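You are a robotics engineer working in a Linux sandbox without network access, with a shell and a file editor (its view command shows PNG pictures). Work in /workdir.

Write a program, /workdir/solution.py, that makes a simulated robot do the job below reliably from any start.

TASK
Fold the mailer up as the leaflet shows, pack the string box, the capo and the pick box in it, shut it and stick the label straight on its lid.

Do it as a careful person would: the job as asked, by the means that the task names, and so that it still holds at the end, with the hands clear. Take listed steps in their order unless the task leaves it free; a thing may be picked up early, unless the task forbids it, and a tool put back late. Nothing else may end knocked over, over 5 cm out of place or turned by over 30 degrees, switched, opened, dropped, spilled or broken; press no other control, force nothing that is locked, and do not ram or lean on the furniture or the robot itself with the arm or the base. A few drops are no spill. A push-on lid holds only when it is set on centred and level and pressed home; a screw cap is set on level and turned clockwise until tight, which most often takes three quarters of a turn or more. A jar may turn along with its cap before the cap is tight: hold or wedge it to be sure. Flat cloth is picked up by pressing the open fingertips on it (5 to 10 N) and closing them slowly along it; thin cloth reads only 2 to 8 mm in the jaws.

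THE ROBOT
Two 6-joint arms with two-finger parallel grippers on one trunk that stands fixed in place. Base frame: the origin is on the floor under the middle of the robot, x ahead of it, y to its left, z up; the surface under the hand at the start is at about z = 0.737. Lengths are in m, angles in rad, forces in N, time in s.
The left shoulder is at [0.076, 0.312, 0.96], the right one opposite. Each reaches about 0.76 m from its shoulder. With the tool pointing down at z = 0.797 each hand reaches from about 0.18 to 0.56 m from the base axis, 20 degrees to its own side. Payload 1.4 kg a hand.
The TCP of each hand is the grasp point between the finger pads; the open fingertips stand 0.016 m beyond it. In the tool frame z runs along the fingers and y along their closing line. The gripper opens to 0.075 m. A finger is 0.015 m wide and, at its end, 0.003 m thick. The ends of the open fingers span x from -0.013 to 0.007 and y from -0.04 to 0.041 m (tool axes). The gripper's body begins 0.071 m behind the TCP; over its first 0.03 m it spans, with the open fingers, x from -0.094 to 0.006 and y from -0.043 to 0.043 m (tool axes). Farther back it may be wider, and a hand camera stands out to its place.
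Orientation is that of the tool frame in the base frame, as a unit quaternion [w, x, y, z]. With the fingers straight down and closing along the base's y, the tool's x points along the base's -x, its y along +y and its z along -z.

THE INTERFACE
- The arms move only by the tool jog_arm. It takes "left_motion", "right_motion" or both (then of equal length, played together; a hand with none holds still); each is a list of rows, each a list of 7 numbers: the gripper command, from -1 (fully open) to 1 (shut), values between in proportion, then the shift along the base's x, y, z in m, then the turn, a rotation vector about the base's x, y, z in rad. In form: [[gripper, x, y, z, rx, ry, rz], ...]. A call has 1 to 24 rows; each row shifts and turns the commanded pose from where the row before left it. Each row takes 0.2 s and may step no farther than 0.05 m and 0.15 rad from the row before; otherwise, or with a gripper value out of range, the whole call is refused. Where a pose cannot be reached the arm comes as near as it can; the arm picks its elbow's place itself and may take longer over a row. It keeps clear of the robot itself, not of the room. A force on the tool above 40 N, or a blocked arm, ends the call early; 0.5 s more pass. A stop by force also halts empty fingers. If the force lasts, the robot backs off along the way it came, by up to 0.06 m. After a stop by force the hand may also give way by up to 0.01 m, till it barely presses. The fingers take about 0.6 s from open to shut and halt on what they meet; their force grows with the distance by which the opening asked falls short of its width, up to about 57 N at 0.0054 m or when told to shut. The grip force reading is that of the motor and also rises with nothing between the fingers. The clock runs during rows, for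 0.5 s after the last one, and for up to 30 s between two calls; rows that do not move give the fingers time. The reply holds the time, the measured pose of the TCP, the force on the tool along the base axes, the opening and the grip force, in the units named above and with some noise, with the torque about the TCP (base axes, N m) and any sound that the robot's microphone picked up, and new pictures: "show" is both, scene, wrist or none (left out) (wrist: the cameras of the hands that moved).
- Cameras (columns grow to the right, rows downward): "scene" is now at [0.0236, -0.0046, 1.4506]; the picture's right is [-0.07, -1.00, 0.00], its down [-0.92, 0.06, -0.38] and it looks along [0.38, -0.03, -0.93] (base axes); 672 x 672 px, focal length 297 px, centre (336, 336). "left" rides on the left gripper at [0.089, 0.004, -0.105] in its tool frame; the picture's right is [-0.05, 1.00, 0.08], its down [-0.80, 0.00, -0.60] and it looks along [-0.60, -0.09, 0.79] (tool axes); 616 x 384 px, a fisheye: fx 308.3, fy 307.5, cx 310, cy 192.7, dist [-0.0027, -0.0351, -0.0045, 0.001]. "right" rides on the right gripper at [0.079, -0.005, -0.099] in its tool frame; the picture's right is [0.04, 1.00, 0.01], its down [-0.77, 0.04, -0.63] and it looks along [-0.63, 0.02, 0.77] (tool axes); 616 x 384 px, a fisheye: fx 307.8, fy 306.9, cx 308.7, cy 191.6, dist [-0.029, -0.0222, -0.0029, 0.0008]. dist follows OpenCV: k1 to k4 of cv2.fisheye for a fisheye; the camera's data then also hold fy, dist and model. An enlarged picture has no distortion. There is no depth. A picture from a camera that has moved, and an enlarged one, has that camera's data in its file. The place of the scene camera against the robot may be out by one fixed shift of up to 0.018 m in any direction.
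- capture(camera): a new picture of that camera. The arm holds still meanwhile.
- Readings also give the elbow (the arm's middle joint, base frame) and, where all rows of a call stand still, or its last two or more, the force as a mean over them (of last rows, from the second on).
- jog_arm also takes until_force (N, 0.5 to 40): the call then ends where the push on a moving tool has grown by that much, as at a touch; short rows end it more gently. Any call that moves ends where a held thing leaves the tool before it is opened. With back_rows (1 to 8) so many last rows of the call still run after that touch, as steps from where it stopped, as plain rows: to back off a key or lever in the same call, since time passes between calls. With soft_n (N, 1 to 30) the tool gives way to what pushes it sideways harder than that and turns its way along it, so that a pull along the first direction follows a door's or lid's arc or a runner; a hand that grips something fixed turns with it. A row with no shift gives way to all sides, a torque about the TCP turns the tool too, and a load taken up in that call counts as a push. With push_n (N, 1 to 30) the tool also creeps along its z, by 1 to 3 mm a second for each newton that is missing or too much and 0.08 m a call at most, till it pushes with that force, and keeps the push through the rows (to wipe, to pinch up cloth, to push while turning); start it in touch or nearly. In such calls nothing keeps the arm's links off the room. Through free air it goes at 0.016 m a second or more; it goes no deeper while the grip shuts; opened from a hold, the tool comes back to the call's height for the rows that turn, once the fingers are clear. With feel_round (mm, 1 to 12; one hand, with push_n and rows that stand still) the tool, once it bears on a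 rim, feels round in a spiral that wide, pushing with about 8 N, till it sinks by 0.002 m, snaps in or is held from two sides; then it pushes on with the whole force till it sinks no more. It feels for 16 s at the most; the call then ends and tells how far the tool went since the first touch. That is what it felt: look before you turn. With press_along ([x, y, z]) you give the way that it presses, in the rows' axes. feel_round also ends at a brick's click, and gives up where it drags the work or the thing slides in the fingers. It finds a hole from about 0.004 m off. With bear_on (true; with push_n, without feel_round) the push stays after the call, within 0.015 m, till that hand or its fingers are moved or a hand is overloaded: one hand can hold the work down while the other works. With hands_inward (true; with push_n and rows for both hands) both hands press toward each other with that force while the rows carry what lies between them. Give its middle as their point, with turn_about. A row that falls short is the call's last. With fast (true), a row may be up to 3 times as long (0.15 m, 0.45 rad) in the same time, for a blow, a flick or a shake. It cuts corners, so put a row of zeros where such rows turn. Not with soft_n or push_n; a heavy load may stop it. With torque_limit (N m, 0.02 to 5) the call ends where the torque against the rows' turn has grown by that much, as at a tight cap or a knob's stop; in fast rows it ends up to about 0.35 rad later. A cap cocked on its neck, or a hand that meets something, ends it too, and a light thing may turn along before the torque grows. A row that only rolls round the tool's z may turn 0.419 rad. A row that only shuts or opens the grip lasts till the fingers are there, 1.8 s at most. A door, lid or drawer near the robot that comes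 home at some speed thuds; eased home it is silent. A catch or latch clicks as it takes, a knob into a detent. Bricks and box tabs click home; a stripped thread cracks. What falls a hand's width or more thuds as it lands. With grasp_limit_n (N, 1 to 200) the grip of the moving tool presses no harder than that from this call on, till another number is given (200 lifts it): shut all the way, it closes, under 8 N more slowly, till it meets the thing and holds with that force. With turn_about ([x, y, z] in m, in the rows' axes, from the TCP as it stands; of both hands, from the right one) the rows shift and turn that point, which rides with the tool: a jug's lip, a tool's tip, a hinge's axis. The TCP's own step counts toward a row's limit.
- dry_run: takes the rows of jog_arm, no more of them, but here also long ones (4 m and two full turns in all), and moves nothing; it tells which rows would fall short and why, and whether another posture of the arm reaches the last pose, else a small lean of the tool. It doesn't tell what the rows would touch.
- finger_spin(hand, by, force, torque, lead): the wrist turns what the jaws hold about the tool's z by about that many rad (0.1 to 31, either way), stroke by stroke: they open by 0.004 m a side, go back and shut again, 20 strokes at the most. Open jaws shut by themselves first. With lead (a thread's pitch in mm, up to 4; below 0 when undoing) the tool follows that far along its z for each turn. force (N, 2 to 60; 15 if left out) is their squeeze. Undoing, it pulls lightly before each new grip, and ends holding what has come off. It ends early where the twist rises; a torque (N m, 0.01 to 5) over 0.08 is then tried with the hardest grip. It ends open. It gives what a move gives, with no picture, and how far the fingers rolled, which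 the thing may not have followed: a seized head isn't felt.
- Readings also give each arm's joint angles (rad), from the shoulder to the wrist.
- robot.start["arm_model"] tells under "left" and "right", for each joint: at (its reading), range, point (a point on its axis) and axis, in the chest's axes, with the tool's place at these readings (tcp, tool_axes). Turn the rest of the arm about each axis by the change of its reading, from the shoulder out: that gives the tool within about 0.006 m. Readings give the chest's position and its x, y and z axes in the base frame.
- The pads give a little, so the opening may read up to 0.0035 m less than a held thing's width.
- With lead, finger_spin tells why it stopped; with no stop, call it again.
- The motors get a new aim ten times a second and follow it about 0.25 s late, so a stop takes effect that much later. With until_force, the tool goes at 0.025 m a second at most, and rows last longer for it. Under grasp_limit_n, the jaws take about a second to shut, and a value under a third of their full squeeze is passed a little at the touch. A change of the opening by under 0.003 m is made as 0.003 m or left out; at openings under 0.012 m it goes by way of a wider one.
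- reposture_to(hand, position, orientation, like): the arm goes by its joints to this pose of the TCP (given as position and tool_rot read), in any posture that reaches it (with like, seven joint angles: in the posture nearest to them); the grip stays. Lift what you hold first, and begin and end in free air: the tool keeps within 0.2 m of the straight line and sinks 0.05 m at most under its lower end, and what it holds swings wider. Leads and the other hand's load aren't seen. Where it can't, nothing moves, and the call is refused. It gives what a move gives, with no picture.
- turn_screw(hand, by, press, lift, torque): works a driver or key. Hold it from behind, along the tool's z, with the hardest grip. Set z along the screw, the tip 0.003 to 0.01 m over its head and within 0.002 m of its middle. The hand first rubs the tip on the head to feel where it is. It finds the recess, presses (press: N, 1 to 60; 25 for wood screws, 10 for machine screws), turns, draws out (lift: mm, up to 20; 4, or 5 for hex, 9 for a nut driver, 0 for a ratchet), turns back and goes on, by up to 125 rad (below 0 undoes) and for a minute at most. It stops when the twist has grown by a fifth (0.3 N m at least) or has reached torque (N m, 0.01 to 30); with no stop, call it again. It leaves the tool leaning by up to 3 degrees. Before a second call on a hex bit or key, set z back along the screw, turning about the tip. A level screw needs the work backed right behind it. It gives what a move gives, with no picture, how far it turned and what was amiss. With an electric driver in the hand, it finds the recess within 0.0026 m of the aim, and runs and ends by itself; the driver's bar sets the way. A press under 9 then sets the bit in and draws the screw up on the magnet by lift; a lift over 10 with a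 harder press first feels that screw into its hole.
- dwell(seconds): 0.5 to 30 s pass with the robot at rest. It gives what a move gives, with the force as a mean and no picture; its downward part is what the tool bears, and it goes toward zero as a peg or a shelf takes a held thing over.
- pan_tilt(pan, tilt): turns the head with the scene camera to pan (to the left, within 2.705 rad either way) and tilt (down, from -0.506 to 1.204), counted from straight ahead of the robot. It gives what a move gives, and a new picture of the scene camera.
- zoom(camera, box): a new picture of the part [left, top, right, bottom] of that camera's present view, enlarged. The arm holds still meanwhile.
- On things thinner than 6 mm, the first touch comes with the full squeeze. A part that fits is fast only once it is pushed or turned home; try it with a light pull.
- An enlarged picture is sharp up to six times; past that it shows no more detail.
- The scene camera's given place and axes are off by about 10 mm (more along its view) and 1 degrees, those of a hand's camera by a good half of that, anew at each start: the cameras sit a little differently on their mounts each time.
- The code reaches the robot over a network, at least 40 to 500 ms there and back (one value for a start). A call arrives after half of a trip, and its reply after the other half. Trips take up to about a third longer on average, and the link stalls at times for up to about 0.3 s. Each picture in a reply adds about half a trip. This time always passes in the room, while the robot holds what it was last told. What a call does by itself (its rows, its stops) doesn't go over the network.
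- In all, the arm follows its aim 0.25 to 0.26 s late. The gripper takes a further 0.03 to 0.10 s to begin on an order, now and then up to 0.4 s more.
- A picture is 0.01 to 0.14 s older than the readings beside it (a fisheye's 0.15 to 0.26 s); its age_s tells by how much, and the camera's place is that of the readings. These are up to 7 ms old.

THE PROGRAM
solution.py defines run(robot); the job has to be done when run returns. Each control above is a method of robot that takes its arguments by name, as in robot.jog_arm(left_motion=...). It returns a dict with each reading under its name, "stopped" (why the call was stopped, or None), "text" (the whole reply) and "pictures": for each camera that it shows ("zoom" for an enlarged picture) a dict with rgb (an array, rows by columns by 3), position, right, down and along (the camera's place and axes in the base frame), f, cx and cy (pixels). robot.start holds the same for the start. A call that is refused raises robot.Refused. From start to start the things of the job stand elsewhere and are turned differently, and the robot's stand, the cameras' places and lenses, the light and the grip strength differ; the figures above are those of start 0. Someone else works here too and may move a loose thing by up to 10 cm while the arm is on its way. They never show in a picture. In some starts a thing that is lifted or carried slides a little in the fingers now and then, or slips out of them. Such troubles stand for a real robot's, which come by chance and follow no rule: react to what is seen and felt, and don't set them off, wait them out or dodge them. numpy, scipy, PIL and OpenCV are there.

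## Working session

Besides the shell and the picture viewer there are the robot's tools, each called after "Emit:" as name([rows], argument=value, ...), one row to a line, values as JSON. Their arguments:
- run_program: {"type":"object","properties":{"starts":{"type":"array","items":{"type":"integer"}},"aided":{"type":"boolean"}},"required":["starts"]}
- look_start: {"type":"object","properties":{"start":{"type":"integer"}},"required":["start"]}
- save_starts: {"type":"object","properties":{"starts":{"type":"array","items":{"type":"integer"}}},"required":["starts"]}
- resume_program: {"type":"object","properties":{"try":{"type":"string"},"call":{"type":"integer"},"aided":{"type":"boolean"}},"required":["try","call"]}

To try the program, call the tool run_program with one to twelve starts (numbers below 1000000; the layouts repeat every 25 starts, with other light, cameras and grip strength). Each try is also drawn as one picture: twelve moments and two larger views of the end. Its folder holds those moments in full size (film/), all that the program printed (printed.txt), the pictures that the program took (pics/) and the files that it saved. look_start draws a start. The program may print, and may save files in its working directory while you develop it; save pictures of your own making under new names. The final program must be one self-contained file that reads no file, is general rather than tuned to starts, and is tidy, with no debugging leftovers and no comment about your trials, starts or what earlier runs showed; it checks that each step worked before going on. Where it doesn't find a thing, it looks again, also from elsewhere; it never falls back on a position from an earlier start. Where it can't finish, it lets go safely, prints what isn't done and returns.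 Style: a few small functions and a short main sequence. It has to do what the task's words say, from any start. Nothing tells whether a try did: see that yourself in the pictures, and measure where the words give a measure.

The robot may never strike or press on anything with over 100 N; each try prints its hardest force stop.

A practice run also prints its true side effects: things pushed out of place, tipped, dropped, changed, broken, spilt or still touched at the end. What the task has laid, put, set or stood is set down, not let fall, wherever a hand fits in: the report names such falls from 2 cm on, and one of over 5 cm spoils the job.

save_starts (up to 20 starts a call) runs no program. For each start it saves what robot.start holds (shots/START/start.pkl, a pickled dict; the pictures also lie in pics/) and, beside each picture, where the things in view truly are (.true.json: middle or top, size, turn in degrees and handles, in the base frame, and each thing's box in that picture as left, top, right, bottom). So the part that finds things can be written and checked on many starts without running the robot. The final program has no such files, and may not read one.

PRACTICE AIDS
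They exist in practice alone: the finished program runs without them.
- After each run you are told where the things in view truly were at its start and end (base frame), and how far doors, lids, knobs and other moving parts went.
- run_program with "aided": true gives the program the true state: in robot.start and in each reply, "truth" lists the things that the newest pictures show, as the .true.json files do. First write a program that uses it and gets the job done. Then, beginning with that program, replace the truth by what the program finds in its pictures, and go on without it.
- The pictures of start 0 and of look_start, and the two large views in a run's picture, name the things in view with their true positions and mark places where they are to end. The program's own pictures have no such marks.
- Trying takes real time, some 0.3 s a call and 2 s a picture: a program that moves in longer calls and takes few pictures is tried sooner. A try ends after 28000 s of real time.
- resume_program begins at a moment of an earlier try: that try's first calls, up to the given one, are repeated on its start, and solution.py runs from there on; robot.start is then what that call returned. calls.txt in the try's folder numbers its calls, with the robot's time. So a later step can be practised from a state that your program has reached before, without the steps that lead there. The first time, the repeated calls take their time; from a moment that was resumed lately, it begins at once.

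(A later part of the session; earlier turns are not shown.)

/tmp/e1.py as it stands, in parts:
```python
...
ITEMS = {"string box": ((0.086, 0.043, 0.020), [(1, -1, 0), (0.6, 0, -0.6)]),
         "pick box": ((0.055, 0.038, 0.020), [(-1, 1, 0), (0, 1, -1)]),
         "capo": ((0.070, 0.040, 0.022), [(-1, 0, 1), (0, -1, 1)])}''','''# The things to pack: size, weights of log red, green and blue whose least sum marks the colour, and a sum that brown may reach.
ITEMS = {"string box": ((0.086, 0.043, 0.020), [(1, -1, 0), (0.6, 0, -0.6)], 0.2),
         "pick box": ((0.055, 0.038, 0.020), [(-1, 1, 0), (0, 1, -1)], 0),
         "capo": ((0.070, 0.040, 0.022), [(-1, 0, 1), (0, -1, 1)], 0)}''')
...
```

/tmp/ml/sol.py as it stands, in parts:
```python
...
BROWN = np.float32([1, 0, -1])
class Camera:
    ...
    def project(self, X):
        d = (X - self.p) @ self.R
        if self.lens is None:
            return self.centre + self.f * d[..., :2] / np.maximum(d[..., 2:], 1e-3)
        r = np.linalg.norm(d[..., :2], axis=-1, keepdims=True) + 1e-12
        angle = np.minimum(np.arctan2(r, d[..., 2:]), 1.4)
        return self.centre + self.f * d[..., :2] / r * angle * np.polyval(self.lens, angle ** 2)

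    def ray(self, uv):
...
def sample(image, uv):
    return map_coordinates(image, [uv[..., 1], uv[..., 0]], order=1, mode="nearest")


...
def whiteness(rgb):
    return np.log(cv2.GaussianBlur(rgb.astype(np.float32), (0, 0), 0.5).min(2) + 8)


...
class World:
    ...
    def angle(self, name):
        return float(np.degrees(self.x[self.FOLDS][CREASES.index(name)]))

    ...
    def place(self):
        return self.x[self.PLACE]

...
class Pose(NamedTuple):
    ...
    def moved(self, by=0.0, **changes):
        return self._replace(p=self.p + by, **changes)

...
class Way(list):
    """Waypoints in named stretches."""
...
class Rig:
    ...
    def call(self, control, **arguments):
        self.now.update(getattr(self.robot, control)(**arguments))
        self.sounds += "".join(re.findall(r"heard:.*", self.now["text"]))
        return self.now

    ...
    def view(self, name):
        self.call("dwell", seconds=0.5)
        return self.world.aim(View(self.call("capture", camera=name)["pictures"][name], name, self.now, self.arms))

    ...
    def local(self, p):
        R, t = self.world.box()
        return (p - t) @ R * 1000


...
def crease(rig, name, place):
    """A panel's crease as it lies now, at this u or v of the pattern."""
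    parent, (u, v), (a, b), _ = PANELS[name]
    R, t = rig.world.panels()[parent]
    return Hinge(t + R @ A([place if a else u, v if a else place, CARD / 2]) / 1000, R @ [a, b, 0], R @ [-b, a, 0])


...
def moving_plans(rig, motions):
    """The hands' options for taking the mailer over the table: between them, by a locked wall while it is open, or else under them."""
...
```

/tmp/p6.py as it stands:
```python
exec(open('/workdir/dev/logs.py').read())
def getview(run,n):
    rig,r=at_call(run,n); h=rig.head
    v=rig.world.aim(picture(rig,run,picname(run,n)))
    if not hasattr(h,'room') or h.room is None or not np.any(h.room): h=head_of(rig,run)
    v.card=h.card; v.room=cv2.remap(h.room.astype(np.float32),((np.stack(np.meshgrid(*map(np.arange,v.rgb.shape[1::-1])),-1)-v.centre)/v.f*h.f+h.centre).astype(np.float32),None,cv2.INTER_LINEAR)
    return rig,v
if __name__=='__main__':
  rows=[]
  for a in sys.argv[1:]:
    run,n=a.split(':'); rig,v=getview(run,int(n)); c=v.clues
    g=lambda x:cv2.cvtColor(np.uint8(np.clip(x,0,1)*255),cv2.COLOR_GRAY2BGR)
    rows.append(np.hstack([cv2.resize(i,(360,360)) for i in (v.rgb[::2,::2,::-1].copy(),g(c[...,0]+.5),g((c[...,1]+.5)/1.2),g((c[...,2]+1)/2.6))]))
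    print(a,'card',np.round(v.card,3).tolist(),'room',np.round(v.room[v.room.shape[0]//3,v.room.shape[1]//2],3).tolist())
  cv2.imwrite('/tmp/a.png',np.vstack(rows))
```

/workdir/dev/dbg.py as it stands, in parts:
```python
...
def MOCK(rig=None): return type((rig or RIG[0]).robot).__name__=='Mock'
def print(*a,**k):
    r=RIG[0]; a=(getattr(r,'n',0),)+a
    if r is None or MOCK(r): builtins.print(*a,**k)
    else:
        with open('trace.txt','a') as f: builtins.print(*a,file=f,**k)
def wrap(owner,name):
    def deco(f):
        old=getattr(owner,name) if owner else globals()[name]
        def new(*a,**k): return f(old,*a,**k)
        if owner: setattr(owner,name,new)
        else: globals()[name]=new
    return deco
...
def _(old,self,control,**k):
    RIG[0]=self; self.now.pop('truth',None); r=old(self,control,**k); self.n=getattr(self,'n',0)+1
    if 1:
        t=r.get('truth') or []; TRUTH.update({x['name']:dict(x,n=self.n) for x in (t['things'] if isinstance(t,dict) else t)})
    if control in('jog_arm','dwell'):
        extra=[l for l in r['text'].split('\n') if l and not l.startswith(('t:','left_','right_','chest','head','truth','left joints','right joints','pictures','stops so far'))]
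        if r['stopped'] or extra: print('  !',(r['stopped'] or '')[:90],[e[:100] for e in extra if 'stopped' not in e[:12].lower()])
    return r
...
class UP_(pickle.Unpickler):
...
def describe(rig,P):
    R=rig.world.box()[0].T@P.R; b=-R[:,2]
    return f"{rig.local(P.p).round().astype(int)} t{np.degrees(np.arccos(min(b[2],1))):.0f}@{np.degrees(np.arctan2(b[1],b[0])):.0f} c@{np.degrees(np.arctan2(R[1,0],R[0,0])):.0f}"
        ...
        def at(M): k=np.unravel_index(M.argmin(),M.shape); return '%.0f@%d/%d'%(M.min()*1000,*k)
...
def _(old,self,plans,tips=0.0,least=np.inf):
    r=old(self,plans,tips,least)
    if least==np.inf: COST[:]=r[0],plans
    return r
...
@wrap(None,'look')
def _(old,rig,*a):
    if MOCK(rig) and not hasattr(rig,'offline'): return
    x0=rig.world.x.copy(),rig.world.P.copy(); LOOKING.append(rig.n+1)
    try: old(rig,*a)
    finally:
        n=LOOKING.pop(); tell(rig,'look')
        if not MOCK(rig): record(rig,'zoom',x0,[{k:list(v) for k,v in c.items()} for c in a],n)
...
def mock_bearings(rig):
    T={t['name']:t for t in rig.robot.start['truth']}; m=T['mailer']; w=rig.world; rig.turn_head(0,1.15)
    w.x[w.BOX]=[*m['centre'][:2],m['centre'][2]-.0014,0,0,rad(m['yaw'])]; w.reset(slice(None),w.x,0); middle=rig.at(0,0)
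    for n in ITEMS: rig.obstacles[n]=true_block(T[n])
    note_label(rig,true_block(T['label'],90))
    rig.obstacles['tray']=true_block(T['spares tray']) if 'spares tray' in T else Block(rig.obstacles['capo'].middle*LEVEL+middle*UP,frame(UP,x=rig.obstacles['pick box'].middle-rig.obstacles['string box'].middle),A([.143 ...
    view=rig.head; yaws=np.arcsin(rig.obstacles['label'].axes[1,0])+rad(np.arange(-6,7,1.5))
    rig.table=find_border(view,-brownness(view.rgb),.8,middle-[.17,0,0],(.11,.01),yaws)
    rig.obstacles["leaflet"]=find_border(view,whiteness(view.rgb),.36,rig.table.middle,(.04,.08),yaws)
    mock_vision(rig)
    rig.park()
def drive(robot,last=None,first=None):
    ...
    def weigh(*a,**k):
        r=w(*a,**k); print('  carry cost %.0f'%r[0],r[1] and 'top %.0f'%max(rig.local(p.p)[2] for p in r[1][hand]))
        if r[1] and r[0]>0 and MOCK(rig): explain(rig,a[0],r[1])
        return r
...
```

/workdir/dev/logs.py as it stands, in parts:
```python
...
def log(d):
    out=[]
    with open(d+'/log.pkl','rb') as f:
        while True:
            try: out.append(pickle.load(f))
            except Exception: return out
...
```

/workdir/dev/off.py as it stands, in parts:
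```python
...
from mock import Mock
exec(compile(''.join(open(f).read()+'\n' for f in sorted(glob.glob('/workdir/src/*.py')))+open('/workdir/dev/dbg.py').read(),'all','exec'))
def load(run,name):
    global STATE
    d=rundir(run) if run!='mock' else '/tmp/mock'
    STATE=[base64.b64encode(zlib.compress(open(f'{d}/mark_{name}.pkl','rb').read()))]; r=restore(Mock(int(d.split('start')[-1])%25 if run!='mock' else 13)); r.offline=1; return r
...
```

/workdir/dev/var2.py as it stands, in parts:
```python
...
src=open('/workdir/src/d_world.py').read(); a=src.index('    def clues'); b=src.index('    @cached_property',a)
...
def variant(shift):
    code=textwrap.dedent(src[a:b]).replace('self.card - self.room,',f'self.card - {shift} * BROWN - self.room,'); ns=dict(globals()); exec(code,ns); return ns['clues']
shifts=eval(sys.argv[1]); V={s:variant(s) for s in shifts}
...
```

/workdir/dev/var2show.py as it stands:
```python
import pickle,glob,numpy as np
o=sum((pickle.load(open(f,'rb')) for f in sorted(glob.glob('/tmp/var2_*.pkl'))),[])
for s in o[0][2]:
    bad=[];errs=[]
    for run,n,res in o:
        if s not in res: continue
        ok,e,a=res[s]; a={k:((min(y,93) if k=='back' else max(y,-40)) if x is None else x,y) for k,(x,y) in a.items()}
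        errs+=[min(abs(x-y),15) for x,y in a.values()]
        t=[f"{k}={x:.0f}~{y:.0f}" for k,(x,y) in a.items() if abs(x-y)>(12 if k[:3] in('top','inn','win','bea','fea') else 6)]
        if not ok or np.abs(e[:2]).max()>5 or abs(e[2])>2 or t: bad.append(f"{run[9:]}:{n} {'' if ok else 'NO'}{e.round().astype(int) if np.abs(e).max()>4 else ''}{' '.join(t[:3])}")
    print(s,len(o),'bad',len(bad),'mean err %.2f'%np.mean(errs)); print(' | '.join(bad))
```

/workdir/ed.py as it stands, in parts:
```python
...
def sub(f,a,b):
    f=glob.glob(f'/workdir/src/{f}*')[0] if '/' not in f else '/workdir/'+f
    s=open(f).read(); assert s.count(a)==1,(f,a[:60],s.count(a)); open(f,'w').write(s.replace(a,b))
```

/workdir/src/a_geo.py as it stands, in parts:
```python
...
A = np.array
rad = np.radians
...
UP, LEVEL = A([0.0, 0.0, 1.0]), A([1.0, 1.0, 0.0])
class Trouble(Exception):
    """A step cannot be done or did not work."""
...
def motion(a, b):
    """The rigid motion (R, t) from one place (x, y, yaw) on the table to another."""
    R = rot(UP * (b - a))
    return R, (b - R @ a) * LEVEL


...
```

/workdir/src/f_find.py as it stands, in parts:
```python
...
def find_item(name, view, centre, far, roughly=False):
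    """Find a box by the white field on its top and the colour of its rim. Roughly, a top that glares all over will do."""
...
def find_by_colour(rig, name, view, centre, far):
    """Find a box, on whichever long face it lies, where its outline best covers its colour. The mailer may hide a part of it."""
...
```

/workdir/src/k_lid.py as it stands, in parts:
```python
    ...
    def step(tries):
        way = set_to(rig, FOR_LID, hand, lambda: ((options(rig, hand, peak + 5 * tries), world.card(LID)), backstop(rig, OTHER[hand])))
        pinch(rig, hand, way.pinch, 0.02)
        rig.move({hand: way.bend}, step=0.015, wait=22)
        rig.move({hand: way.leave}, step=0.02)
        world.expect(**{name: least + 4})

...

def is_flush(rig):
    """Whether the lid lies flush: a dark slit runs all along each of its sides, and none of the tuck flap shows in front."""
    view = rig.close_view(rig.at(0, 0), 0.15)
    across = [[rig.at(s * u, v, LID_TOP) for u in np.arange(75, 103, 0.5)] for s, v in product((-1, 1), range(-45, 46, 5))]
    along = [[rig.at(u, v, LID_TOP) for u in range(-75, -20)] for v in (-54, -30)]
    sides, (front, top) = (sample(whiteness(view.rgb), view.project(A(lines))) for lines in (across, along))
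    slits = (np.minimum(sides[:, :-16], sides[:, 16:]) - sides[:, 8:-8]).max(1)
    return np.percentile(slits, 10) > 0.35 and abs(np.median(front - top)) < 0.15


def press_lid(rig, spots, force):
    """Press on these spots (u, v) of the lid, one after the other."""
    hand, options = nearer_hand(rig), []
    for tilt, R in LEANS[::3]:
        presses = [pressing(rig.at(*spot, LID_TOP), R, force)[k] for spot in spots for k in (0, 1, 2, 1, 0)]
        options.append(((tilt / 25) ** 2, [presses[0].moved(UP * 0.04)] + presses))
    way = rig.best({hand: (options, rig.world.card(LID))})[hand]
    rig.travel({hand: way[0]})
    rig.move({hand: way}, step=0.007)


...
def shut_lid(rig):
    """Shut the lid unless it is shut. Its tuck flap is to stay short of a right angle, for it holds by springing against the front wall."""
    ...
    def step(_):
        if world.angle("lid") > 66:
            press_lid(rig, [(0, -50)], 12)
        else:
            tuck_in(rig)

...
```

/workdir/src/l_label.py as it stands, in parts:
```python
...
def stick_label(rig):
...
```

```bash
cd /workdir && python3 dev/lg.py 135_start167 861 920 l lid tuck wingL wingR 2>&1 | cut -c1-170 | awk 'NR%2==1 || /box/' | head -48;  ./tr 135_start166 640 790 | cut -c1-150
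```

```text
861     wingR=85.9 box[1 -1 0 -0 t0] 
862 travel  l[38 82 262] e[2 1 -1] F[0 0 0] g55 lid=1.5 tuck=45.1 wingR=85.9 box[1 -1 0 -0 t0] 
864 take_hold  l[38 82 262] e[2 1 -1] F[0 1 0] g55  
866 settle  l[38 82 262] e[2 1 -1] F[-1 -1 0] g55  
868 take_hold  l[38 82 262] e[2 1 -1] F[0 0 0] g55  
872 settle  l[41 67 214] e[-1 0 -3] F[-2 -1 -1] g55  
874 settle  l[39 65 207] e[1 1 4] F[0 0 0] g55 lid=1.5 tuck=45.2 wingR=85.9 box[1 -1 0 -0 t0] 
876 track  l[42 59 206] e[-2 -3 -6] F[0 1 1] g55 lid=3.4 tuck=47.1 wingR=85.9 box[1 -1 0 -0 t0] 
877 track  l[43 49 200] e[-3 -3 -4] F[1 1 1] g55 lid=7.0 tuck=50.4 wingR=85.9 box[1 -1 0 -0 t0] 
878 track  l[42 39 196] e[-2 -3 -5] F[1 1 3] g55 lid=10.2 tuck=53.5 wingR=85.9 box[1 -1 0 -0 t0] 
879 track  l[42 30 191] e[-2 -3 -4] F[0 1 2] g55 lid=14.0 tuck=56.5 wingR=85.9 box[1 -1 0 -0 t0] 
880 track  l[42 16 183] e[-2 0 -1] F[1 2 4] g55 lid=20.5 tuck=58.8 wingR=85.9 box[1 -1 0 -0 t0] 
881 track  l[41 7 168] e[-1 3 1] F[0 0 4] g51 lid=25.1 tuck=74.0 wingL=84.2 wingR=85.9 box[1 -1 0 -0 t0] 
882 track  l[40 2 161] e[0 7 -5] F[1 -2 6] g46 lid=28.0 tuck=79.5 wingL=84.2 wingR=85.9 box[1 0 0 -0 t0] 
883 track  l[41 -2 143] e[-1 11 4] F[0 -3 5] g42 lid=34.5 tuck=98.5 wingL=84.4 wingR=85.9 box[1 3 0 1 t0] 
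884 track  l[37 9 129] e[1 4 7] F[1 -3 2] g42 lid=27.5 tuck=125.4 wingL=84.3 wingR=85.9 box[1 2 0 1 t0] 
885 tuck_in  l[39 21 132] e[3 -7 4] F[2 0 3] g34 lid=19.8 tuck=137.8 wingL=84.3 wingR=85.9 box[4 3 0 1 t0] 
886 track  l[40 14 127] e[2 -9 -1] F[0 0 2] g36 lid=22.3 tuck=137.7 wingL=84.3 wingR=85.9 box[2 2 0 1 t0] 
887 track  l[42 7 124] e[1 -6 -2] F[-1 1 2] g36 lid=25.3 tuck=137.4 wingL=84.3 wingR=85.9 box[3 1 0 1 t0] 
888 track  l[44 1 121] e[-1 -3 -4] F[1 1 3] g36 lid=28.0 tuck=137.4 wingL=84.3 wingR=85.9 box[5 -3 0 1 t0] 
889 track  l[47 -7 118] e[-4 -1 -6] F[0 1 2] g36 lid=30.9 tuck=137.5 wingL=84.2 wingR=85.9 box[9 -7 0 1 t0] 
890 track  l[47 -10 114] e[-4 -3 -7] F[-2 1 4] g36 lid=34.2 tuck=137.4 wingR=85.9 box[9 -7 0 1 t0] 
891 track  l[48 -14 110] e[-3 -2 -7] F[-1 0 5] g36 lid=37.7 tuck=137.5 wingR=85.9 box[9 -7 0 1 t0] 
892 track  l[48 -14 108] e[-4 -2 -5] F[-1 0 4] g36 lid=39.4 tuck=137.9 wingR=86.0 box[9 -7 0 1 t0] 
893 track  l[50 -6 115] e[-7 -10 -13] F[0 0 2] g36 lid=30.6 tuck=138.0 wingL=84.3 wingR=86.0 box[11 -9 0 1 t0] stopped in row 1 (left hand): the held thing left 
894 track  l[51 -9 116] e[-7 -7 -13] F[-1 0 3] g36 lid=29.0 tuck=137.3 wingL=84.3 wingR=86.0 box[12 -12 0 1 t0] 
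895 track  l[51 -11 111] e[-7 -5 -8] F[0 1 3] g36 lid=32.6 tuck=139.0 wingR=86.0 box[12 -12 0 1 t0] 
896 track  l[50 -12 108] e[-6 -4 -5] F[1 1 4] g36 lid=34.7 tuck=139.0 wingR=86.0 box[12 -12 0 1 t0] 
897 track  l[49 -13 107] e[-5 -3 -4] F[2 2 2] g36 lid=35.7 tuck=139.0 wingR=86.0 box[11 -12 0 1 t0] 
898 tuck_in  l[53 -6 116] e[-9 -9 -12] F[-1 -1 2] g27 lid=27.4 tuck=149.9 wingL=84.4 wingR=86.0 box[14 -19 0 1 t0] stopped in row 3 (left hand): the held thing left 
899 tuck_in  l[50 -9 116] e[-7 -6 -12] F[1 -1 3] g28 lid=26.1 tuck=149.2 wingL=84.3 wingR=86.0 box[12 -23 0 1 t0] 
900 tuck_in  l[50 -8 116] e[-7 -7 -12] F[-1 0 2] g28  
901 track  l[51 -13 106] e[-8 -7 -15] F[0 -2 3] g27 lid=32.2 tuck=150.5 wingR=86.0 box[12 -23 0 1 t0] 
902 track  l[50 -13 103] e[-7 -7 -12] F[2 0 5] g27 lid=34.9 tuck=151.2 wingR=86.0 box[12 -23 0 1 t0] 
903 track  l[51 -15 100] e[-8 -4 -9] F[1 0 5] g28 lid=36.8 tuck=151.4 wingR=86.0 box[12 -23 0 1 t0] 
904 track  l[51 -17 98] e[-8 -4 -10] F[1 1 4] g28 lid=39.1 tuck=151.6 wingR=86.0 box[12 -23 0 1 t0] 
905 track  l[50 -17 95] e[-7 -5 -10] F[1 0 4] g28 lid=41.0 tuck=151.8 wingR=86.3 box[11 -23 0 1 t0] 
906 track  l[51 -17 93] e[-7 -6 -12] F[1 0 6] g28 lid=42.7 tuck=152.1 wingR=86.7 box[11 -23 0 1 t0] 
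907 track  l[50 -18 91] e[-7 -6 -11] F[1 1 6] g28 lid=44.4 tuck=152.4 wingR=87.1 box[11 -23 0 1 t0] 
908 track  l[51 -19 89] e[-7 -5 -11] F[0 -1 6] g28 lid=45.8 tuck=152.4 wingR=87.2 box[11 -23 0 1 t0] 
909 track  l[51 -20 88] e[-8 -5 -12] F[1 -1 4] g28 lid=46.9 tuck=152.6 wingR=87.3 box[11 -23 0 1 t0] 
910 track  l[51 -21 86] e[-8 -4 -11] F[0 1 6] g28 lid=48.7 tuck=153.0 wingR=87.5 box[11 -23 0 1 t0] 
911 track  l[50 -20 85] e[-7 -6 -11] F[0 -1 6] g28 lid=50.2 tuck=153.3 wingR=87.6 box[11 -23 0 1 t0] 
912 track  l[51 -22 83] e[-8 -5 -11] F[0 -1 6] g28 lid=51.4 tuck=153.4 wingR=87.6 box[11 -23 0 1 t0] 
913 track  l[51 -22 82] e[-8 -5 -12] F[1 0 6] g28 lid=52.2 tuck=153.5 wingR=87.7 box[11 -23 0 1 t0] 
914 track  l[49 -24 78] e[-6 -4 -8] F[0 1 5] g37 lid=53.8 tuck=143.9 wingR=87.7 box[11 -23 0 -0 t0] 
915 track  l[49 -23 79] e[-6 -6 -8] F[0 -1 4] g37 lid=53.8 tuck=145.4 wingR=87.7 box[11 -23 0 -0 t0] 
916 track  l[49 -23 78] e[-6 -5 -8] F[1 0 5] g37  
640 done F2/9 err [-7 2 1] front=90 tuck=46
646 - shutting the lid 0
681 ! stopped in row 2 (left hand): the held thing left the tool; the commanded pose is now the []
693 shutting the lid: the lid catches on its way down
694 done F10/14 err [ 59 -35 3] lid=20 tuck=88
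700 look (0.316 0.078 -92) err [-18 0 1] tuck=88~97
701 flush False lid None ~9
701 - shutting the lid 1
701 here inf -> goal (0.37 0.04 -90) dislike 0
701 MOVE to (0.370 0.040 -90) 
708 done F5/6 err [-11 1 0] 
727 ! stopped in row 1 (left hand): the held thing left the tool; the commanded pose is now the []
737 shutting the lid: the lid catches on its way down
738 done F10/12 err [10 7 -2] 
745 flush False lid None ~20
745 - shutting the lid 2
760 ! stopped in row 1 (left hand): the held thing left the tool; the commanded pose is now the []
779 peak err [0 5 0] back=91 lid=91 tuck=90 wingR=89
780 done F12/13 err [2 3 0] 
787 flush True lid None ~92
789 flush True lid None ~90
```

```bash
cd /workdir && cat mk.py; grep -n "def restore" -A22 dev/dbg.py | cut -c1-200; grep -n "is_flush" -A6 dev/dbg.py | cut -c1-200; cat dev/all.py; grep -n "def drive" -A22 dev/dbg.py | cut -c1-200; sed -n '1,/^def label_lid/p' src/l_label.py
```

```text
#!/usr/bin/env python3
# mk.py EXP [RUN MARK]...: build solution.py from src + dev/dbg.py + dev/EXP.py (+ embedded states)
import sys,glob,os,zlib,base64
from m import rundir
s=''.join(open(f).read().rstrip()+'\n\n\n' for f in sorted(glob.glob('src/*.py')))
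if sys.argv[1]=='final': s=s.rstrip()+'\n'
else:
    s=s.replace('        if share < least:','        found[found]=np.abs(miss)<1.3; view.marks,view.share=(uv,found),share\n        if share < least:')
    s=s.replace('loose = {name: rig.obstacles[name] for name in SLOT}','loose = {name: rig.obstacles[name] for name in SLOT if name in rig.obstacles}')
    s+=open('dev/dbg.py').read()+'\n'; st=[]
    for run,mark in zip(sys.argv[2::2],sys.argv[3::2]):
        d=rundir(run) if run!='mock' else '/tmp/mock'; st.append(base64.b64encode(zlib.compress(open(f'{d}/mark_{mark}.pkl','rb').read()))); print('resume',os.path.basename(d),'call',mark)
    s+='STATE=%r\n'%st
    s+=open(f'dev/{sys.argv[1]}.py').read()
open('solution.py','w').write(s); compile(s,'s','exec')
45:def restore(robot):
46-    d=min((UP_(io.BytesIO(zlib.decompress(base64.b64decode(s)))).load() for s in STATE),key=lambda d:abs(d['now']['t']-robot.start['t'])+100*sum(np.abs(A(d['now'][h+'_joint angles'])-robot.start[h+
47-    for a in d['arms'].values(): a.straight=.2403; a.range[1:3,0]=-.6,.44
48-    if type(robot).__name__=="Mock": robot.resume(d)
49-    rig=RIG[0]=Rig.__new__(Rig); rig.robot=robot; rig.snags={h:[] for h in HANDS}; vars(rig).update(d); rig.now.update(robot.start); rig.world.arms=rig.arms; rig.world.locked={k:rig.world.angle(k)+
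50-    if MOCK(rig) and 'rundir' not in globals(): mock_vision(rig)
51-    return rig
52-SHORT={'front wall':'front','back wall':'back','lid':'lid','tuck flap':'tuck'}
53-for s_,k_ in(('right','R'),('left','L')):
54-    for a_,b_ in(('front ear','fear'),('back ear','bear'),('outer wall','outer'),('wall top','top'),('inner wall','inner'),('lid wing','wing')): SHORT[s_+' '+a_]=b_+k_
55-def angles(): return {SHORT[n[7:]]:t['now'] for n,t in TRUTH.items() if n.startswith('mailer') and 'now' in t and t.get('n',0)>=RIG[0].n-1}
56-LAST={}
57-def box_error(rig):
58-    m=TRUTH.get('mailer')
59-    if not m: return ''
60-    e=rig.world.place()-[*m['centre'][:2],rad(m['yaw'])]; e=A([e[0]*1000,e[1]*1000,(np.degrees(e[2])+180)%360-180])
61-    return 'err %s'%e.round().astype(int)+(' TILT %s'%m['tilt'] if m['tilt']>1 else '')
62-def tell(rig,tag='',est=True):
63-    a=angles(); ch={k:v for k,v in sorted(a.items()) if abs(v-LAST.get(k,0))>1.5 or est and abs(v-rig.world.angle(k))>6}; LAST.update(ch); p=rig.world.place()
64-    print(' ',tag,'(%.3f %.3f %.0f)'%(p[0],p[1],np.degrees(p[2])),box_error(rig),' '.join(f'{k}={v:.0f}'+(f'~{rig.world.angle(k):.0f}' if est and abs(v-rig.world.angle(k))>2 else '') for k,v in ch.
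65-def overlay(rig,view,name):
66-    im=view.rgb.copy(); uv,good=view.marks
67-    for q,g in zip(uv,good): cv2.circle(im,(int(round(q[0])),int(round(q[1]))),1,(0,255,0) if g else (255,0,0),-1)
243:@wrap(None,'is_flush')
244-def _(old,rig):
245-    if MOCK(rig): return rig.world.angle('lid')>80
246-    r=old(rig); print('  flush',r,'lid',angles().get('lid'),'~%.0f'%rig.world.angle('lid')); return r
247-@wrap(None,'carry')
248-def _(old,rig,thing,hand,to):
249-    w=rig.weigh; 
def run(robot):
    rig=drive(robot)
    if not MOCK(rig): rig.call('dwell',seconds=20)
183:def drive(robot,last=None,first=None):
184-    rig=RIG[0]=restore(robot) if STATE else Rig(robot); todo=list(steps()); names=[n for n,_ in todo]
185-    todo=todo[names.index(first or getattr(rig,'stage',names[0])):]; t0=time.time(); ok='ok'
186-    try:
187-        for name,step in todo:
188-            rig.stage=name; rig.n=getattr(rig,'n',0); mark(rig)
189-            (mock_bearings if MOCK(rig) and step is get_bearings else step)(rig)
190-            if step is get_bearings: tell(rig,'bearings'); print('  table',(rig.table.middle-rig.table.axes[:,0]*.5)*1000,'leaflet',(rig.obstacles['leaflet'].middle-rig.obstacles['leaflet'].axes[:
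191-            if MOCK(rig): mark(rig,name.replace(' ','_'))
192-            if last and last in name: break
193-    except Exception as e:
194-        ok='FAILED '+name+': '+repr(e); print('ERROR',ok,[(f.name,f.lineno) for f in traceback.extract_tb(e.__traceback__) if f.name not in('new','_','st')][1:])
195-    if not MOCK(rig): mark(rig)
196-    print('END',ok,'t=%.0f real %.0f cpu %.0f'%(rig.now['t'],time.time()-t0,time.process_time()),'MB',__import__('resource').getrusage(0).ru_maxrss//1024)
197-    return rig
198-@wrap(None,'prise')
199-def _(old,rig,hand,way):
200-    old(rig,hand,way)
201-    if not MOCK(rig): tell(rig,' prised',False)
202-@wrap(None,'pinch')
203-def _(old,rig,hand,*a):
204-    try: old(rig,hand,*a)
205-    except Trouble:
# ---------------------------------------------------------------- the label

LABEL_U = 17        # where the leaflet has the label (mm)


def peel_options(label):
    """Ways to take the label by the end that juts out from the feeder."""
    edge = Hinge(label.middle - 0.025 * label.axes[:, 0], label.axes[:, 1], -label.axes[:, 0])
    for angle, lean in product((35, 40, 44, 48, 52), (0, -8, 8, 16, 24, 32, 40)):
        grip = Pose(edge.at(5, 35), edge.tool(angle, lean, -1))
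        ready = grip.moved(gap=0.062 * np.sin(rad(angle)))
        yield ((angle - 35) / 4) ** 2 + abs(lean) / 4, Way(
            near=[ready.back(0.04), ready.back(0.003)], take=[grip.moved(gap=0.02), grip], peel=[grip.moved(UP * 0.1)])


def lay_options(rig, grip, label):
    """Ways to lay the held label on the lid, far end first, and to draw the fingers off its near end."""
    square = rig.world.box()[0] @ rot(UP * np.pi / 2) @ label.axes.T @ grip.R
    for tilt in (50, 42, 34):
        R = rot(rig.way(1, 0) * (rad(tilt) - np.arctan2(square[:, 2] @ rig.way(0, 1), -square[2, 2]))) @ square
        lay = [Pose(rig.at(LABEL_U, 46 - r * np.cos(a), LID_TOP + r * np.sin(a)), R) for a, r in np.linspace((rad(92 - tilt), 77), (rad(4), 73), 6)]
        free = lay[-1].moved(R[:, 1] * np.sign(R[2, 1]) * 0.006, gap=0.012)
        yield (50 - tilt) / 4, Way(near=[lay[0].moved(UP * h) for h in (0.07, 0.015)], lay=lay, open=[free],
                                   leave=[free.moved(rig.way(0, -1) * 0.044), free.moved(rig.way(0, -1) * 0.044 + UP * 0.03)])


def tack_options(rig):
    """Ways for the left hand to hold the label's far end on the lid once it is laid."""
    return [(dislike, Way(wait=way[:1] * 7, hold=way, stay=way[-1:]))
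            for dislike, way in pin_options(rig, [(0, LABEL_U, 25), (5, LABEL_U, 34)], 6, LID_TOP) if way[0].R[:, 2] @ rig.way(1, -1) > 0.1]


def peel_label(rig, way):
    label = rig.obstacles["label"]

    def is_on_feeder():
        return is_near(find_label(rig.view(RIGHT), label.middle * LEVEL + rig.at(0, 0) * UP, 0.1), label)
    rig.travel({RIGHT: way[0]})
    make_sure(rig, is_on_feeder(), label.middle)
    rig.move({RIGHT: way.near}, step=0.012)
    rig.settle(RIGHT)
    with suppress(Trouble):     # the pinch may jolt the arm
        rig.move({RIGHT: way.take}, wait=4, grasp_limit_n=200)
    rig.move({RIGHT: way.take[-1:] + way.peel}, step=0.006)
    rig.realign()
    if rig.gap(RIGHT) < 0.0001 and is_on_feeder():
        raise Trouble("it stays on the feeder")


def stick_label(rig):
    world, things = rig.world, rig.obstacles
    label, feeder = things.pop("label"), things.pop("feeder")
    try:
        peel = rig.best({RIGHT: (list(peel_options(label)), world.card())})[RIGHT]
    finally:
        things.update(label=label, feeder=feeder)

    def plans():
        return {RIGHT: (list(lay_options(rig, peel.take[-1], label)), world.card(LID + ["front"])), LEFT: (tack_options(rig), world.card())}
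    make_room(rig, plans, FOR_LID)
    if not is_flush(rig):
        raise Trouble("the lid has come up")
    peel_label(rig, peel)
    world.find(rig.close_view(rig.at(0, 0), 0.25))
    ways = rig.best(plans())
    rig.travel({RIGHT: ways[RIGHT][0]}, 0.07)
    rig.move({RIGHT: ways[RIGHT].near}, step=0.012)
    rig.settle(RIGHT)
    rig.move({RIGHT: ways[RIGHT].lay}, step=0.005)
    rig.travel({LEFT: ways[LEFT][0]})
    take_hold(rig, {LEFT: ways[LEFT].hold})
    rig.move({RIGHT: ways[RIGHT].open}, wait=3)
    rig.move({RIGHT: ways[RIGHT].leave}, step=0.005)


def label_lid(rig):
```

```bash
cd /workdir && cat /tmp/v2a.txt; pgrep -f var2.py; python3 dev/var2show.py; grep -n "import" src/a_geo.py; cat > /tmp/e2.py <<'E'
from ed import sub
sub('d_','''        apart, light = self.card - self.room, np.log(cv2.GaussianBlur(self.rgb.astype(np.float32), (0, 0), 0.8) + 20)
''','''        apart = self.card - 0.05 * BROWN - self.room        # upright card gets bluer light than flat card
        light = np.log(cv2.GaussianBlur(self.rgb.astype(np.float32), (0, 0), 0.8) + 20)
''')
sub('k_','''def is_flush(rig):
    """Whether the lid lies flush: a dark slit runs all along each of its sides, and none of the tuck flap shows in front."""''',
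'''def is_flush(rig, strictly=False):
    """Whether the lid lies flush: a dark slit runs all along each of its sides, and no tuck flap shows in front; strictly, not even its crease."""''')
sub('k_','''for v in (-54, -30)]
    sides, (front, top) = (sample(whiteness(view.rgb), view.project(A(lines))) for lines in (across, along))
''','''for v in np.linspace(-55, -30, 51)]
    sides, front = (sample(whiteness(view.rgb), view.project(A(lines))) for lines in (across, along))
''')
sub('k_','''    return np.percentile(slits, 10) > 0.35 and abs(np.median(front - top)) < 0.15
''','''    creased = strictly and np.ptp(detrend(np.median(front[:31], 1))) > 0.08
    return np.percentile(slits, 10) > 0.35 and abs(np.median(front[2] - front[-1])) < 0.15 and not creased
''')
sub('k_','def shut_lid(rig):','def shut_lid(rig, strictly=False):')
sub('k_','''    def step(_):
        if world.angle("lid") > 66:
            press_lid(rig, [(0, -50)], 12)''','''    def step(tries):
        if world.angle("lid") > 66:
            press_lid(rig, [(0, -50)], 12 + 2 * tries)''')
sub('k_','        return is_flush(rig)','        return is_flush(rig, strictly)')
sub('k_','< 66 or not is_flush(rig):','< 66 or not is_flush(rig, strictly):')
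sub('m_','yield "keeping the lid shut", shut_lid','yield "keeping the lid shut", partial(shut_lid, strictly=True)')
sub('l_','''        raise Trouble("the lid has come up")''','''        rig.lid_is_slack = True
        raise Trouble("the lid has come up")''')
sub('l_','lambda _: stick_label(rig), is_on)','lambda _: stick_label(rig), is_on, 6)')
sub('e_','    sounds, adrift = "", False','    sounds, adrift, lid_is_slack = "", False, False')
sub('g_','''against the other hand."""
    s, options''','''against the other hand. That lets a slack lid spring up."""
    s, options''')
sub('g_','''            options.append((1 + (tilt / 35) ** 2, Way(hold=[touch.moved(out * 0.04 + UP * 0.05), touch.moved(out * 0.015), touch,
                                                             touch.moved(force=-5 * out - UP)])))''',
'''            options.append((1 + (tilt / 35) ** 2 + 30 * rig.lid_is_slack, Way(
                hold=[touch.moved(out * 0.04 + UP * 0.05), touch.moved(out * 0.015), touch, touch.moved(force=-5 * out - UP)])))''')
sub('a_','from scipy.spatial import','from scipy.signal import detrend\nfrom scipy.spatial import')
E
PYTHONPATH=. python3 /tmp/e2.py; python3 - <<'E'
s=open('/workdir/dev/dbg.py').read()
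s=s.replace("""def _(old,rig):
    if MOCK(rig): return rig.world.angle('lid')>80
    r=old(rig); print('  flush',r,""","""def _(old,rig,*a):
    if MOCK(rig): return rig.world.angle('lid')>80
    r=old(rig,*a); print('  flush',r,""")
open('/workdir/dev/dbg.py','w').write(s)
E
cat > /tmp/p12.py <<'E'
exec(open('/tmp/p6.py').read().split("if __name__")[0])
for run,n in (('135_start167',1144),('135_start167',1196),('135_start167',1172),('130_start141',770),('126_start121',688)):
    rig,v=getview(run,n); rig.close_view=lambda *a:v; ns=dict(globals()); src=open('src/k_lid.py').read(); exec(src[src.index('def is_flush'):src.index('def press_lid')],ns)
    print(run,n,ns['is_flush'](rig),ns['is_flush'](rig,True))
for m,goal in ((971,(.43,0,-82)),(1042,(.43,0,-82)),(1117,(.45,0,-74))):
    rig=load('135_start167',m); w=rig.world; g=A([goal[0],goal[1],rad(goal[2])])
    for plan in moving_plans(rig,[motion(w.place(),p) for p in np.linspace(w.place(),g,5)]):
        c,ways=rig.weigh({h:(o,[-UP]) for h,o in plan.items()}); print(m,'%.0f'%c,ways and [describe(rig,x.hold[-1]) for x in ways.values()])
for n in (564,565,566,568,570):
    rig,v=getview('135_start164',n); c=v.p+v.ray(A(v.rgb.shape[1::-1])/2)*(rig.at(0,0)[2]-v.p[2])/v.ray(A(v.rgb.shape[1::-1])/2)[2]
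    print(n,[(k,b and np.round(rig.local(b.middle)).tolist()) for k in ITEMS for b in [find_item(k,v,c,.27,True)]])
rig,v=getview('135_start164',562); b=find_by_colour(rig,'string box',v,rig.at(0,0),.3); print(np.round(rig.local(b.middle)),b.half*2000,np.degrees(np.arctan2(b.axes[1,0],b.axes[0,0])))
E
python3 /tmp/p12.py
```

```text
135_start166 39 146s
31934
0 229 bad 11 mean err 0.31
133:862 wingR=89~75 | 156:292 bearR=-40~-63 | 156:382 back=93~121 | 156:402 back=93~121 bearR=-40~-62 | 156:415 back=93~121 | 156:431 back=93~120 | 156:446 back=93~121 | 156:456 back=93~120 | 156:466 back=93~121 | 163:679 wingL=89~76 | 166:700 [-18   0   1]
0.045 229 bad 3 mean err 0.22
133:862 wingR=89~75 | 163:679 wingL=89~76 | 166:700 tuck=88~97
0.08 229 bad 2 mean err 0.22
133:862 wingR=89~75 | 163:679 wingL=89~76
1:import re
2:from contextlib import suppress
3:from functools import cached_property, partial
4:from itertools import product
5:from typing import NamedTuple
7:import cv2
8:import numpy as np
9:from scipy.ndimage import grey_erosion, map_coordinates
10:from scipy.spatial import cKDTree
11:from scipy.spatial.transform import Rotation
135_start167 1144 True False
135_start167 1196 True True
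135_start167 1172 False False
130_start141 770 True False
126_start121 688 True True
971 3 ['[-104    5   22] t30@150 c@-30', '[104   5  22] t30@-30 c@-63']
971 8 ['[-55  17  57] t0@-180 c@-90', '[ 53 -35  57] t15@30 c@-119']
1042 3 ['[-104    5   22] t30@150 c@-30', '[104   5  22] t30@-30 c@-64']
1042 8 ['[-58  26  58] t0@-180 c@-90', '[ 50 -26  58] t15@30 c@-119']
1117 3 ['[-104    5   22] t30@150 c@-63', '[104   5  22] t30@-30 c@-120']
1117 8 ['[-58  24  58] t15@-120 c@-89', '[ 49 -32  58] t15@0 c@-90']
564 [('string box', None), ('pick box', [-395.0, 163.0, 14.0]), ('capo', [-376.0, 86.0, 15.0])]
565 [('string box', None), ('pick box', [-395.0, 163.0, 14.0]), ('capo', [-376.0, 86.0, 15.0])]
566 [('string box', None), ('pick box', [-395.0, 163.0, 14.0]), ('capo', [-376.0, 86.0, 15.0])]
568 [('string box', None), ('pick box', [-395.0, 163.0, 14.0]), ('capo', [-376.0, 86.0, 15.0])]
570 [('string box', None), ('pick box', [-395.0, 163.0, 14.0]), ('capo', [-376.0, 86.0, 15.0])]
[14. -0. 21.] [86. 20. 43.] 25.0
```

```bash
cd /workdir && pkill -f var2.py; export OMP_NUM_THREADS=1 OPENBLAS_NUM_THREADS=1; sed -i "s/replace('self.card - self.room,',f'self.card - {shift} \* BROWN - self.room,')/replace('0.05 * BROWN',f'{shift} * BROWN')/" dev/var2.py; grep -c "0.05 \* BROWN" dev/var2.py; mkdir -p /tmp/oldvar; mv /tmp/var2_*.pkl /tmp/oldvar/
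(timeout 420 python3 dev/var2.py "(0,0.05)" 124_start117 121_start54 130_start140 2>&1 | tail -5) & (timeout 420 python3 dev/var2.py "(0,0.05)" 121_start89 124_start122 121_start69 2>&1 | tail -5); wait; python3 dev/var2show.py
cat > dev/two.py <<'E'
@wrap(None,'restore')
def _(old,robot):
    rig=old(robot); rig.lid_is_slack='label' in rig.stage; return rig
def run(robot):
    rig=drive(robot)
    if not MOCK(rig): rig.call('dwell',seconds=20)
E
ls runs/135_start167 | grep -E "mark_(9[0-9][0-9]|1[01][0-9][0-9])\." | tr '\n' ' '; ./mk.py two 135_start164 572 135_start167 971
```

```text
1
124_start117 49 114s
121_start54 39 98s
130_start140 35 86s
121_start89 47 118s
124_start122 49 119s
121_start69 41 118s
0 260 bad 20 mean err 0.53
54:738 wingR=89~65 | 69:401 fearL=90~77 | 69:756 tuck=57~71 | 69:767 tuck=55~75 wingL=88~72 | 69:778 tuck=54~68 wingL=88~71 | 69:789 tuck=54~68 wingL=88~72 | 89:871 wingL=89~70 | 117:865 wingR=89~75 | 122:272 bearR=-39~25 | 122:273 bearR=-39~35 | 122:288 bearR=-39~45 | 122:289 bearR=-39~45 | 122:304 bearR=-39~42 | 122:320 bearR=-39~48 | 122:336 bearR=-39~80 | 122:353 bearR=-39~112 | 122:369 bearR=-39~112 | 122:384 bearR=-39~108 | 122:622 topR=82~97 | 122:873 wingR=89~71
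0.05 260 bad 21 mean err 0.54
54:738 wingR=89~66 | 69:401 fearL=90~77 | 69:756 tuck=57~76 wingL=88~72 | 69:767 tuck=55~69 wingL=88~72 | 69:778 tuck=54~75 wingL=88~70 | 69:789 tuck=54~68 wingL=88~71 | 89:871 wingL=89~70 | 117:865 wingR=89~76 | 122:272 bearR=-39~23 | 122:273 bearR=-39~25 | 122:288 bearR=-39~42 | 122:289 bearR=-39~45 | 122:304 bearR=-39~45 | 122:320 bearR=-39~44 | 122:336 bearR=-39~69 | 122:353 bearR=-39~92 | 122:369 bearR=-39~112 | 122:384 bearR=-39~108 | 122:414 front=77~66 | 122:622 topR=82~97 | 122:873 wingR=89~71
mark_1042.pkl mark_1061.pkl mark_1117.pkl mark_1137.pkl mark_1146.pkl mark_1174.pkl mark_1194.pkl mark_1196.pkl mark_927.pkl mark_967.pkl mark_971.pkl mark_991.pkl resume 135_start164 call 572
resume 135_start167 call 971
```

Emit:
resume_program(try="135_start164", call=572, aided=true)

```text
start 164: the program ran to its end; ended at 1884 s after 523 calls; force stops 2, the hardest at 43 N; side effects: none; picture: runs/137_start164/film.png
truly, at the start (base frame, m): mailer middle [0.393, 0.112, 0.737], turned -103.0 degrees; string box middle [0.386, 0.468, 0.751], turned -85.0 degrees; mailer inside top [0.397, 0.111, 0.739], turned -103.0 degrees; capo middle [0.468, 0.479, 0.752], turned -82.0 degrees; pick box middle [0.541, 0.51, 0.751], turned 87.0 degrees; label middle [0.551, -0.199, 0.811], turned -84.0 degrees; mailer right front ear middle [0.28, 0.012, 0.737], turned to -0.0 degrees (shut 90.0, open 0.0); mailer front wall middle [0.306, 0.132, 0.737], turned to 0.0 degrees (shut 90.0, open 0.0); mailer right outer wall middle [0.365, -0.011, 0.737], turned to 0.0 degrees (shut 90.0, open 0.0); mailer right wall top middle [0.358, -0.041, 0.737], turned to 0.0 degrees (shut 90.0, open 0.0); mailer right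 inner wall middle [0.351, -0.071, 0.737], turned to 0.0 degrees (shut 90.0, open 0.0); mailer right back ear middle [0.451, -0.026, 0.737], turned to 0.0 degrees (shut 90.0, open 0.0); mailer left front ear middle [0.334, 0.25, 0.737], turned to -0.0 degrees (shut 90.0, open 0.0); mailer back wall middle [0.48, 0.092, 0.737], turned to -0.0 degrees (shut 90.0, open 0.0); black player clock key middle [0.089, 0.862, 0.779], slid to -0.0 (shut 0.0, open 0.003); clock reset key middle [0.04, 0.843, 0.777], slid to -0.0 (shut 0.0, open 0.003)
truly, at the end (base frame, m): mailer middle [0.376, 0.005, 0.737], turned -127.0 degrees; string box middle [0.333, -0.034, 0.76], turned 143.0 degrees; capo middle [0.378, 0.012, 0.75], turned 143.0 degrees; pick box middle [0.417, 0.055, 0.749], turned -38.0 degrees; label middle [0.553, -0.196, 0.811], turned -85.0 degrees; empty can middle [0.197, -0.571, 0.95], turned -174.0 degrees; empty can middle [0.113, -0.58, 0.95], turned -174.0 degrees; mailer right lid wing middle [0.325, -0.067, 0.82], turned to 87.1 degrees (shut 90.0, open 0.0); spares tray middle [0.468, 0.479, 0.741], turned -82.0 degrees; mailer right wall top middle [0.319, -0.071, 0.793], turned to 82.5 degrees (shut 90.0, open 0.0); mailer right outer wall middle [0.317, -0.074, 0.765], turned to 89.5 degrees (shut 90.0, open 0.0); mailer right inner wall middle [0.321, -0.068, 0.766], turned to 96.7 degrees (shut 90.0, open 0.0); mailer right front ear middle [0.292, -0.05, 0.764], turned to 89.5 degrees (shut 90.0, open 0.0); mailer lid middle [0.39, -0.005, 0.833], turned to 45.1 degrees (shut 90.0, open 0.0); label feeder middle [0.59, -0.193, 0.773], turned -85.0 degrees; mailer back wall middle [0.425, -0.032, 0.765], turned to 91.3 degrees (shut 90.0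, open 0.0)
truly, parts that move: mailer right front ear turns from 90 (shut) to 0 (open) degrees: -0 at the start, -69.3 to 152 on the way, 89.5 at the end; mailer front wall turns from 90 (shut) to 0 (open) degrees: 0 at the start, 0 to 158 on the way, 89.6 at the end; mailer right outer wall turns from 90 (shut) to 0 (open) degrees: 0 at the start, 0 to 90.5 on the way, 89.5 at the end; mailer right wall top turns from 90 (shut) to 0 (open) degrees: 0 at the start, -0.2 to 156.6 on the way, 82.5 at the end; mailer right inner wall turns from 90 (shut) to 0 (open) degrees: 0 at the start, -2.5 to 104.6 on the way, 96.7 at the end; mailer right back ear turns from 90 (shut) to 0 (open) degrees: 0 at the start, -56.9 to 166.6 on the way, 89.6 at the end; mailer left front ear turns from 90 (shut) to 0 (open) degrees: -0 at the start, -69.3 to 166.8 on the way, 89.5 at the end; mailer back wall turns from 90 (shut) to 0 (open) degrees: -0 at the start, -0 to 157.2 on the way, 91.3 at the end
```

```bash
cd /workdir; ./tr 137_start164 | cut -c1-160
```

```text
573 look (0.441 0.094 -81) bearL=90 fearL=90 fearR=90 innerL=88~96 outerL=90 topL=92~84
603 - packing 0
603 pick string box r off 0 gap 46 [14 0 7] t35@-74 c@-74
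606 packing: it is not seen where it was
608 done F1/1 back=89 bearR=90 front=89 innerR=98 outerR=90 topR=81
610 look (0.441 0.094 -81) innerL=88~96 topL=92~84
639 - packing 0
639 pick string box r off 0 gap 69 [15 11 7] t35@-89 c@-89
642 packing: it is not seen where it was
644 done F2/1 
646 look (0.441 0.094 -81) innerL=88~96 topL=92~84
675 - packing 0
675 pick string box r off 0 gap 69 [13 13 7] t35@-84 c@-84
684 carry cost 44 top 127
689 done F2/2 
691 look (0.441 0.093 -81) innerL=88~96 topL=92~84
692 slot True [ 52. -13. 23.] yaw 91 tilt 90
694 - packing 1
694 pick capo l off 0 gap 68 [-376 89 11] t35@-1 c@-1
702 carry cost 22 top 130
711 done F2/2 
713 look (0.441 0.093 -80) innerL=88~96 topL=92~84
714 slot True [-2. 3. 13.] yaw 91 tilt 0
715 - packing 2
715 pick pick box l off 0 gap 66 [-394 166 11] t35@-12 c@-12
724 carry cost 22 top 130
731 done F2/1 
733 look (0.441 0.093 -80) innerL=88~96 topL=92~84
734 slot True [-54. 8. 12.] yaw 91 tilt 0
735 look (0.441 0.093 -81) innerL=88~96 topL=92~84
735 - squaring the mailer up 0
735 MOVE to (0.365 0.015 -98) 
744 done F10/8 err [-15 -2 5] 
748 MOVE to (0.350 0.000 -98) 
760 done F17/11 err [-3 -2 0] 
765 done F7/6 
766 - lid's right wing 0
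777 peak err [-9 0 0] tuck=-15 wingR=144
778 done F10/2 err [-8 -1 0] tuck=-4 wingR=84
782 - lid's left wing 0
782 plan 16 1s l[-148 63 176] t40@180 c@-179 | r[48 94 89] t44@9 c@-86
793 peak err [-5 3 -2] tuck=-10 wingL=148
794 done F2/11 err [-6 1 -1] tuck=-4 wingL=86
798 - lid's tuck flap 0
798 plan 23 3s l[-25 68 251] t30@176 c@1 | r[48 94 89] t44@9 c@-86
801 lid's tuck flap: an arm was held up on its way
802 done F2/3 
806 - lid's tuck flap 1
806 here inf -> goal (0.37 -0.00 -106) dislike 1
806 MOVE to (0.370 -0.000 -106) 
814 done F5/6 err [ 1 0 -2] 
818 plan 22 7s l[ 0 69 251] t42@175 c@4 | r[128 109 19] t52@1 c@-89
831 peak err [-7 2 3] TILT 2 lid=4 tuck=83
832 done F4/15 err [-5 3 2] lid=2 tuck=47
836 look (0.372 -0.003 -106) tuck=47~53
837 - shutting the lid 0
837 plan 14 1s l[ 40 83 262] t36@-164 c@173 | r[128 109 19] t52@1 c@-89
868 ! stopped in row 2 (left hand): the held thing left the tool; the commanded pose is now the []
879 shutting the lid: the lid catches on its way down
880 done F7/14 err [ 4 -10 3] back=91 lid=40 tuck=82 wingR=86
887 look (0.367 0.006 -109) tuck=82~74
888 flush False lid None ~41
888 - shutting the lid 1
916 ! stopped in row 3 (left hand): the held thing left the tool; the commanded pose is now the []
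928 shutting the lid: the lid catches on its way down
929 done F6/13 err [ 3 -3 2] lid=42 tuck=84
937 flush False lid None ~42
937 - shutting the lid 2
964 ! stopped in row 1 (left hand)
964 shutting the lid: an arm was held up on its way
965 done F39/12 err [-21 11 10] lid=45
973 flush False lid 44.6 ~45
973 - shutting the lid 3
1006 shutting the lid: the lid catches on its way down
1007 done F6/14 
1012 look (0.376 0.004 -125) tuck=84~77
1013 flush False lid 45.0 ~46
1013 - shutting the lid 4
1046 shutting the lid: the lid catches on its way down
1047 done F5/14 err [3 0 2] 
1053 flush False lid 45.0 ~46
1053 - shutting the lid 5
1087 shutting the lid: the lid catches on its way down
1088 done F5/13 err [5 2 0] 
1094 flush False lid 45.1 ~46
1094 ERROR FAILED shutting the lid: Trouble('shutting the lid does not work') [('shut_lid', 2234), ('persist', 1573)]
1094 END FAILED shutting the lid: Trouble('shutting the lid does not work') t=1862 real 1231 cpu 107 MB 232
```

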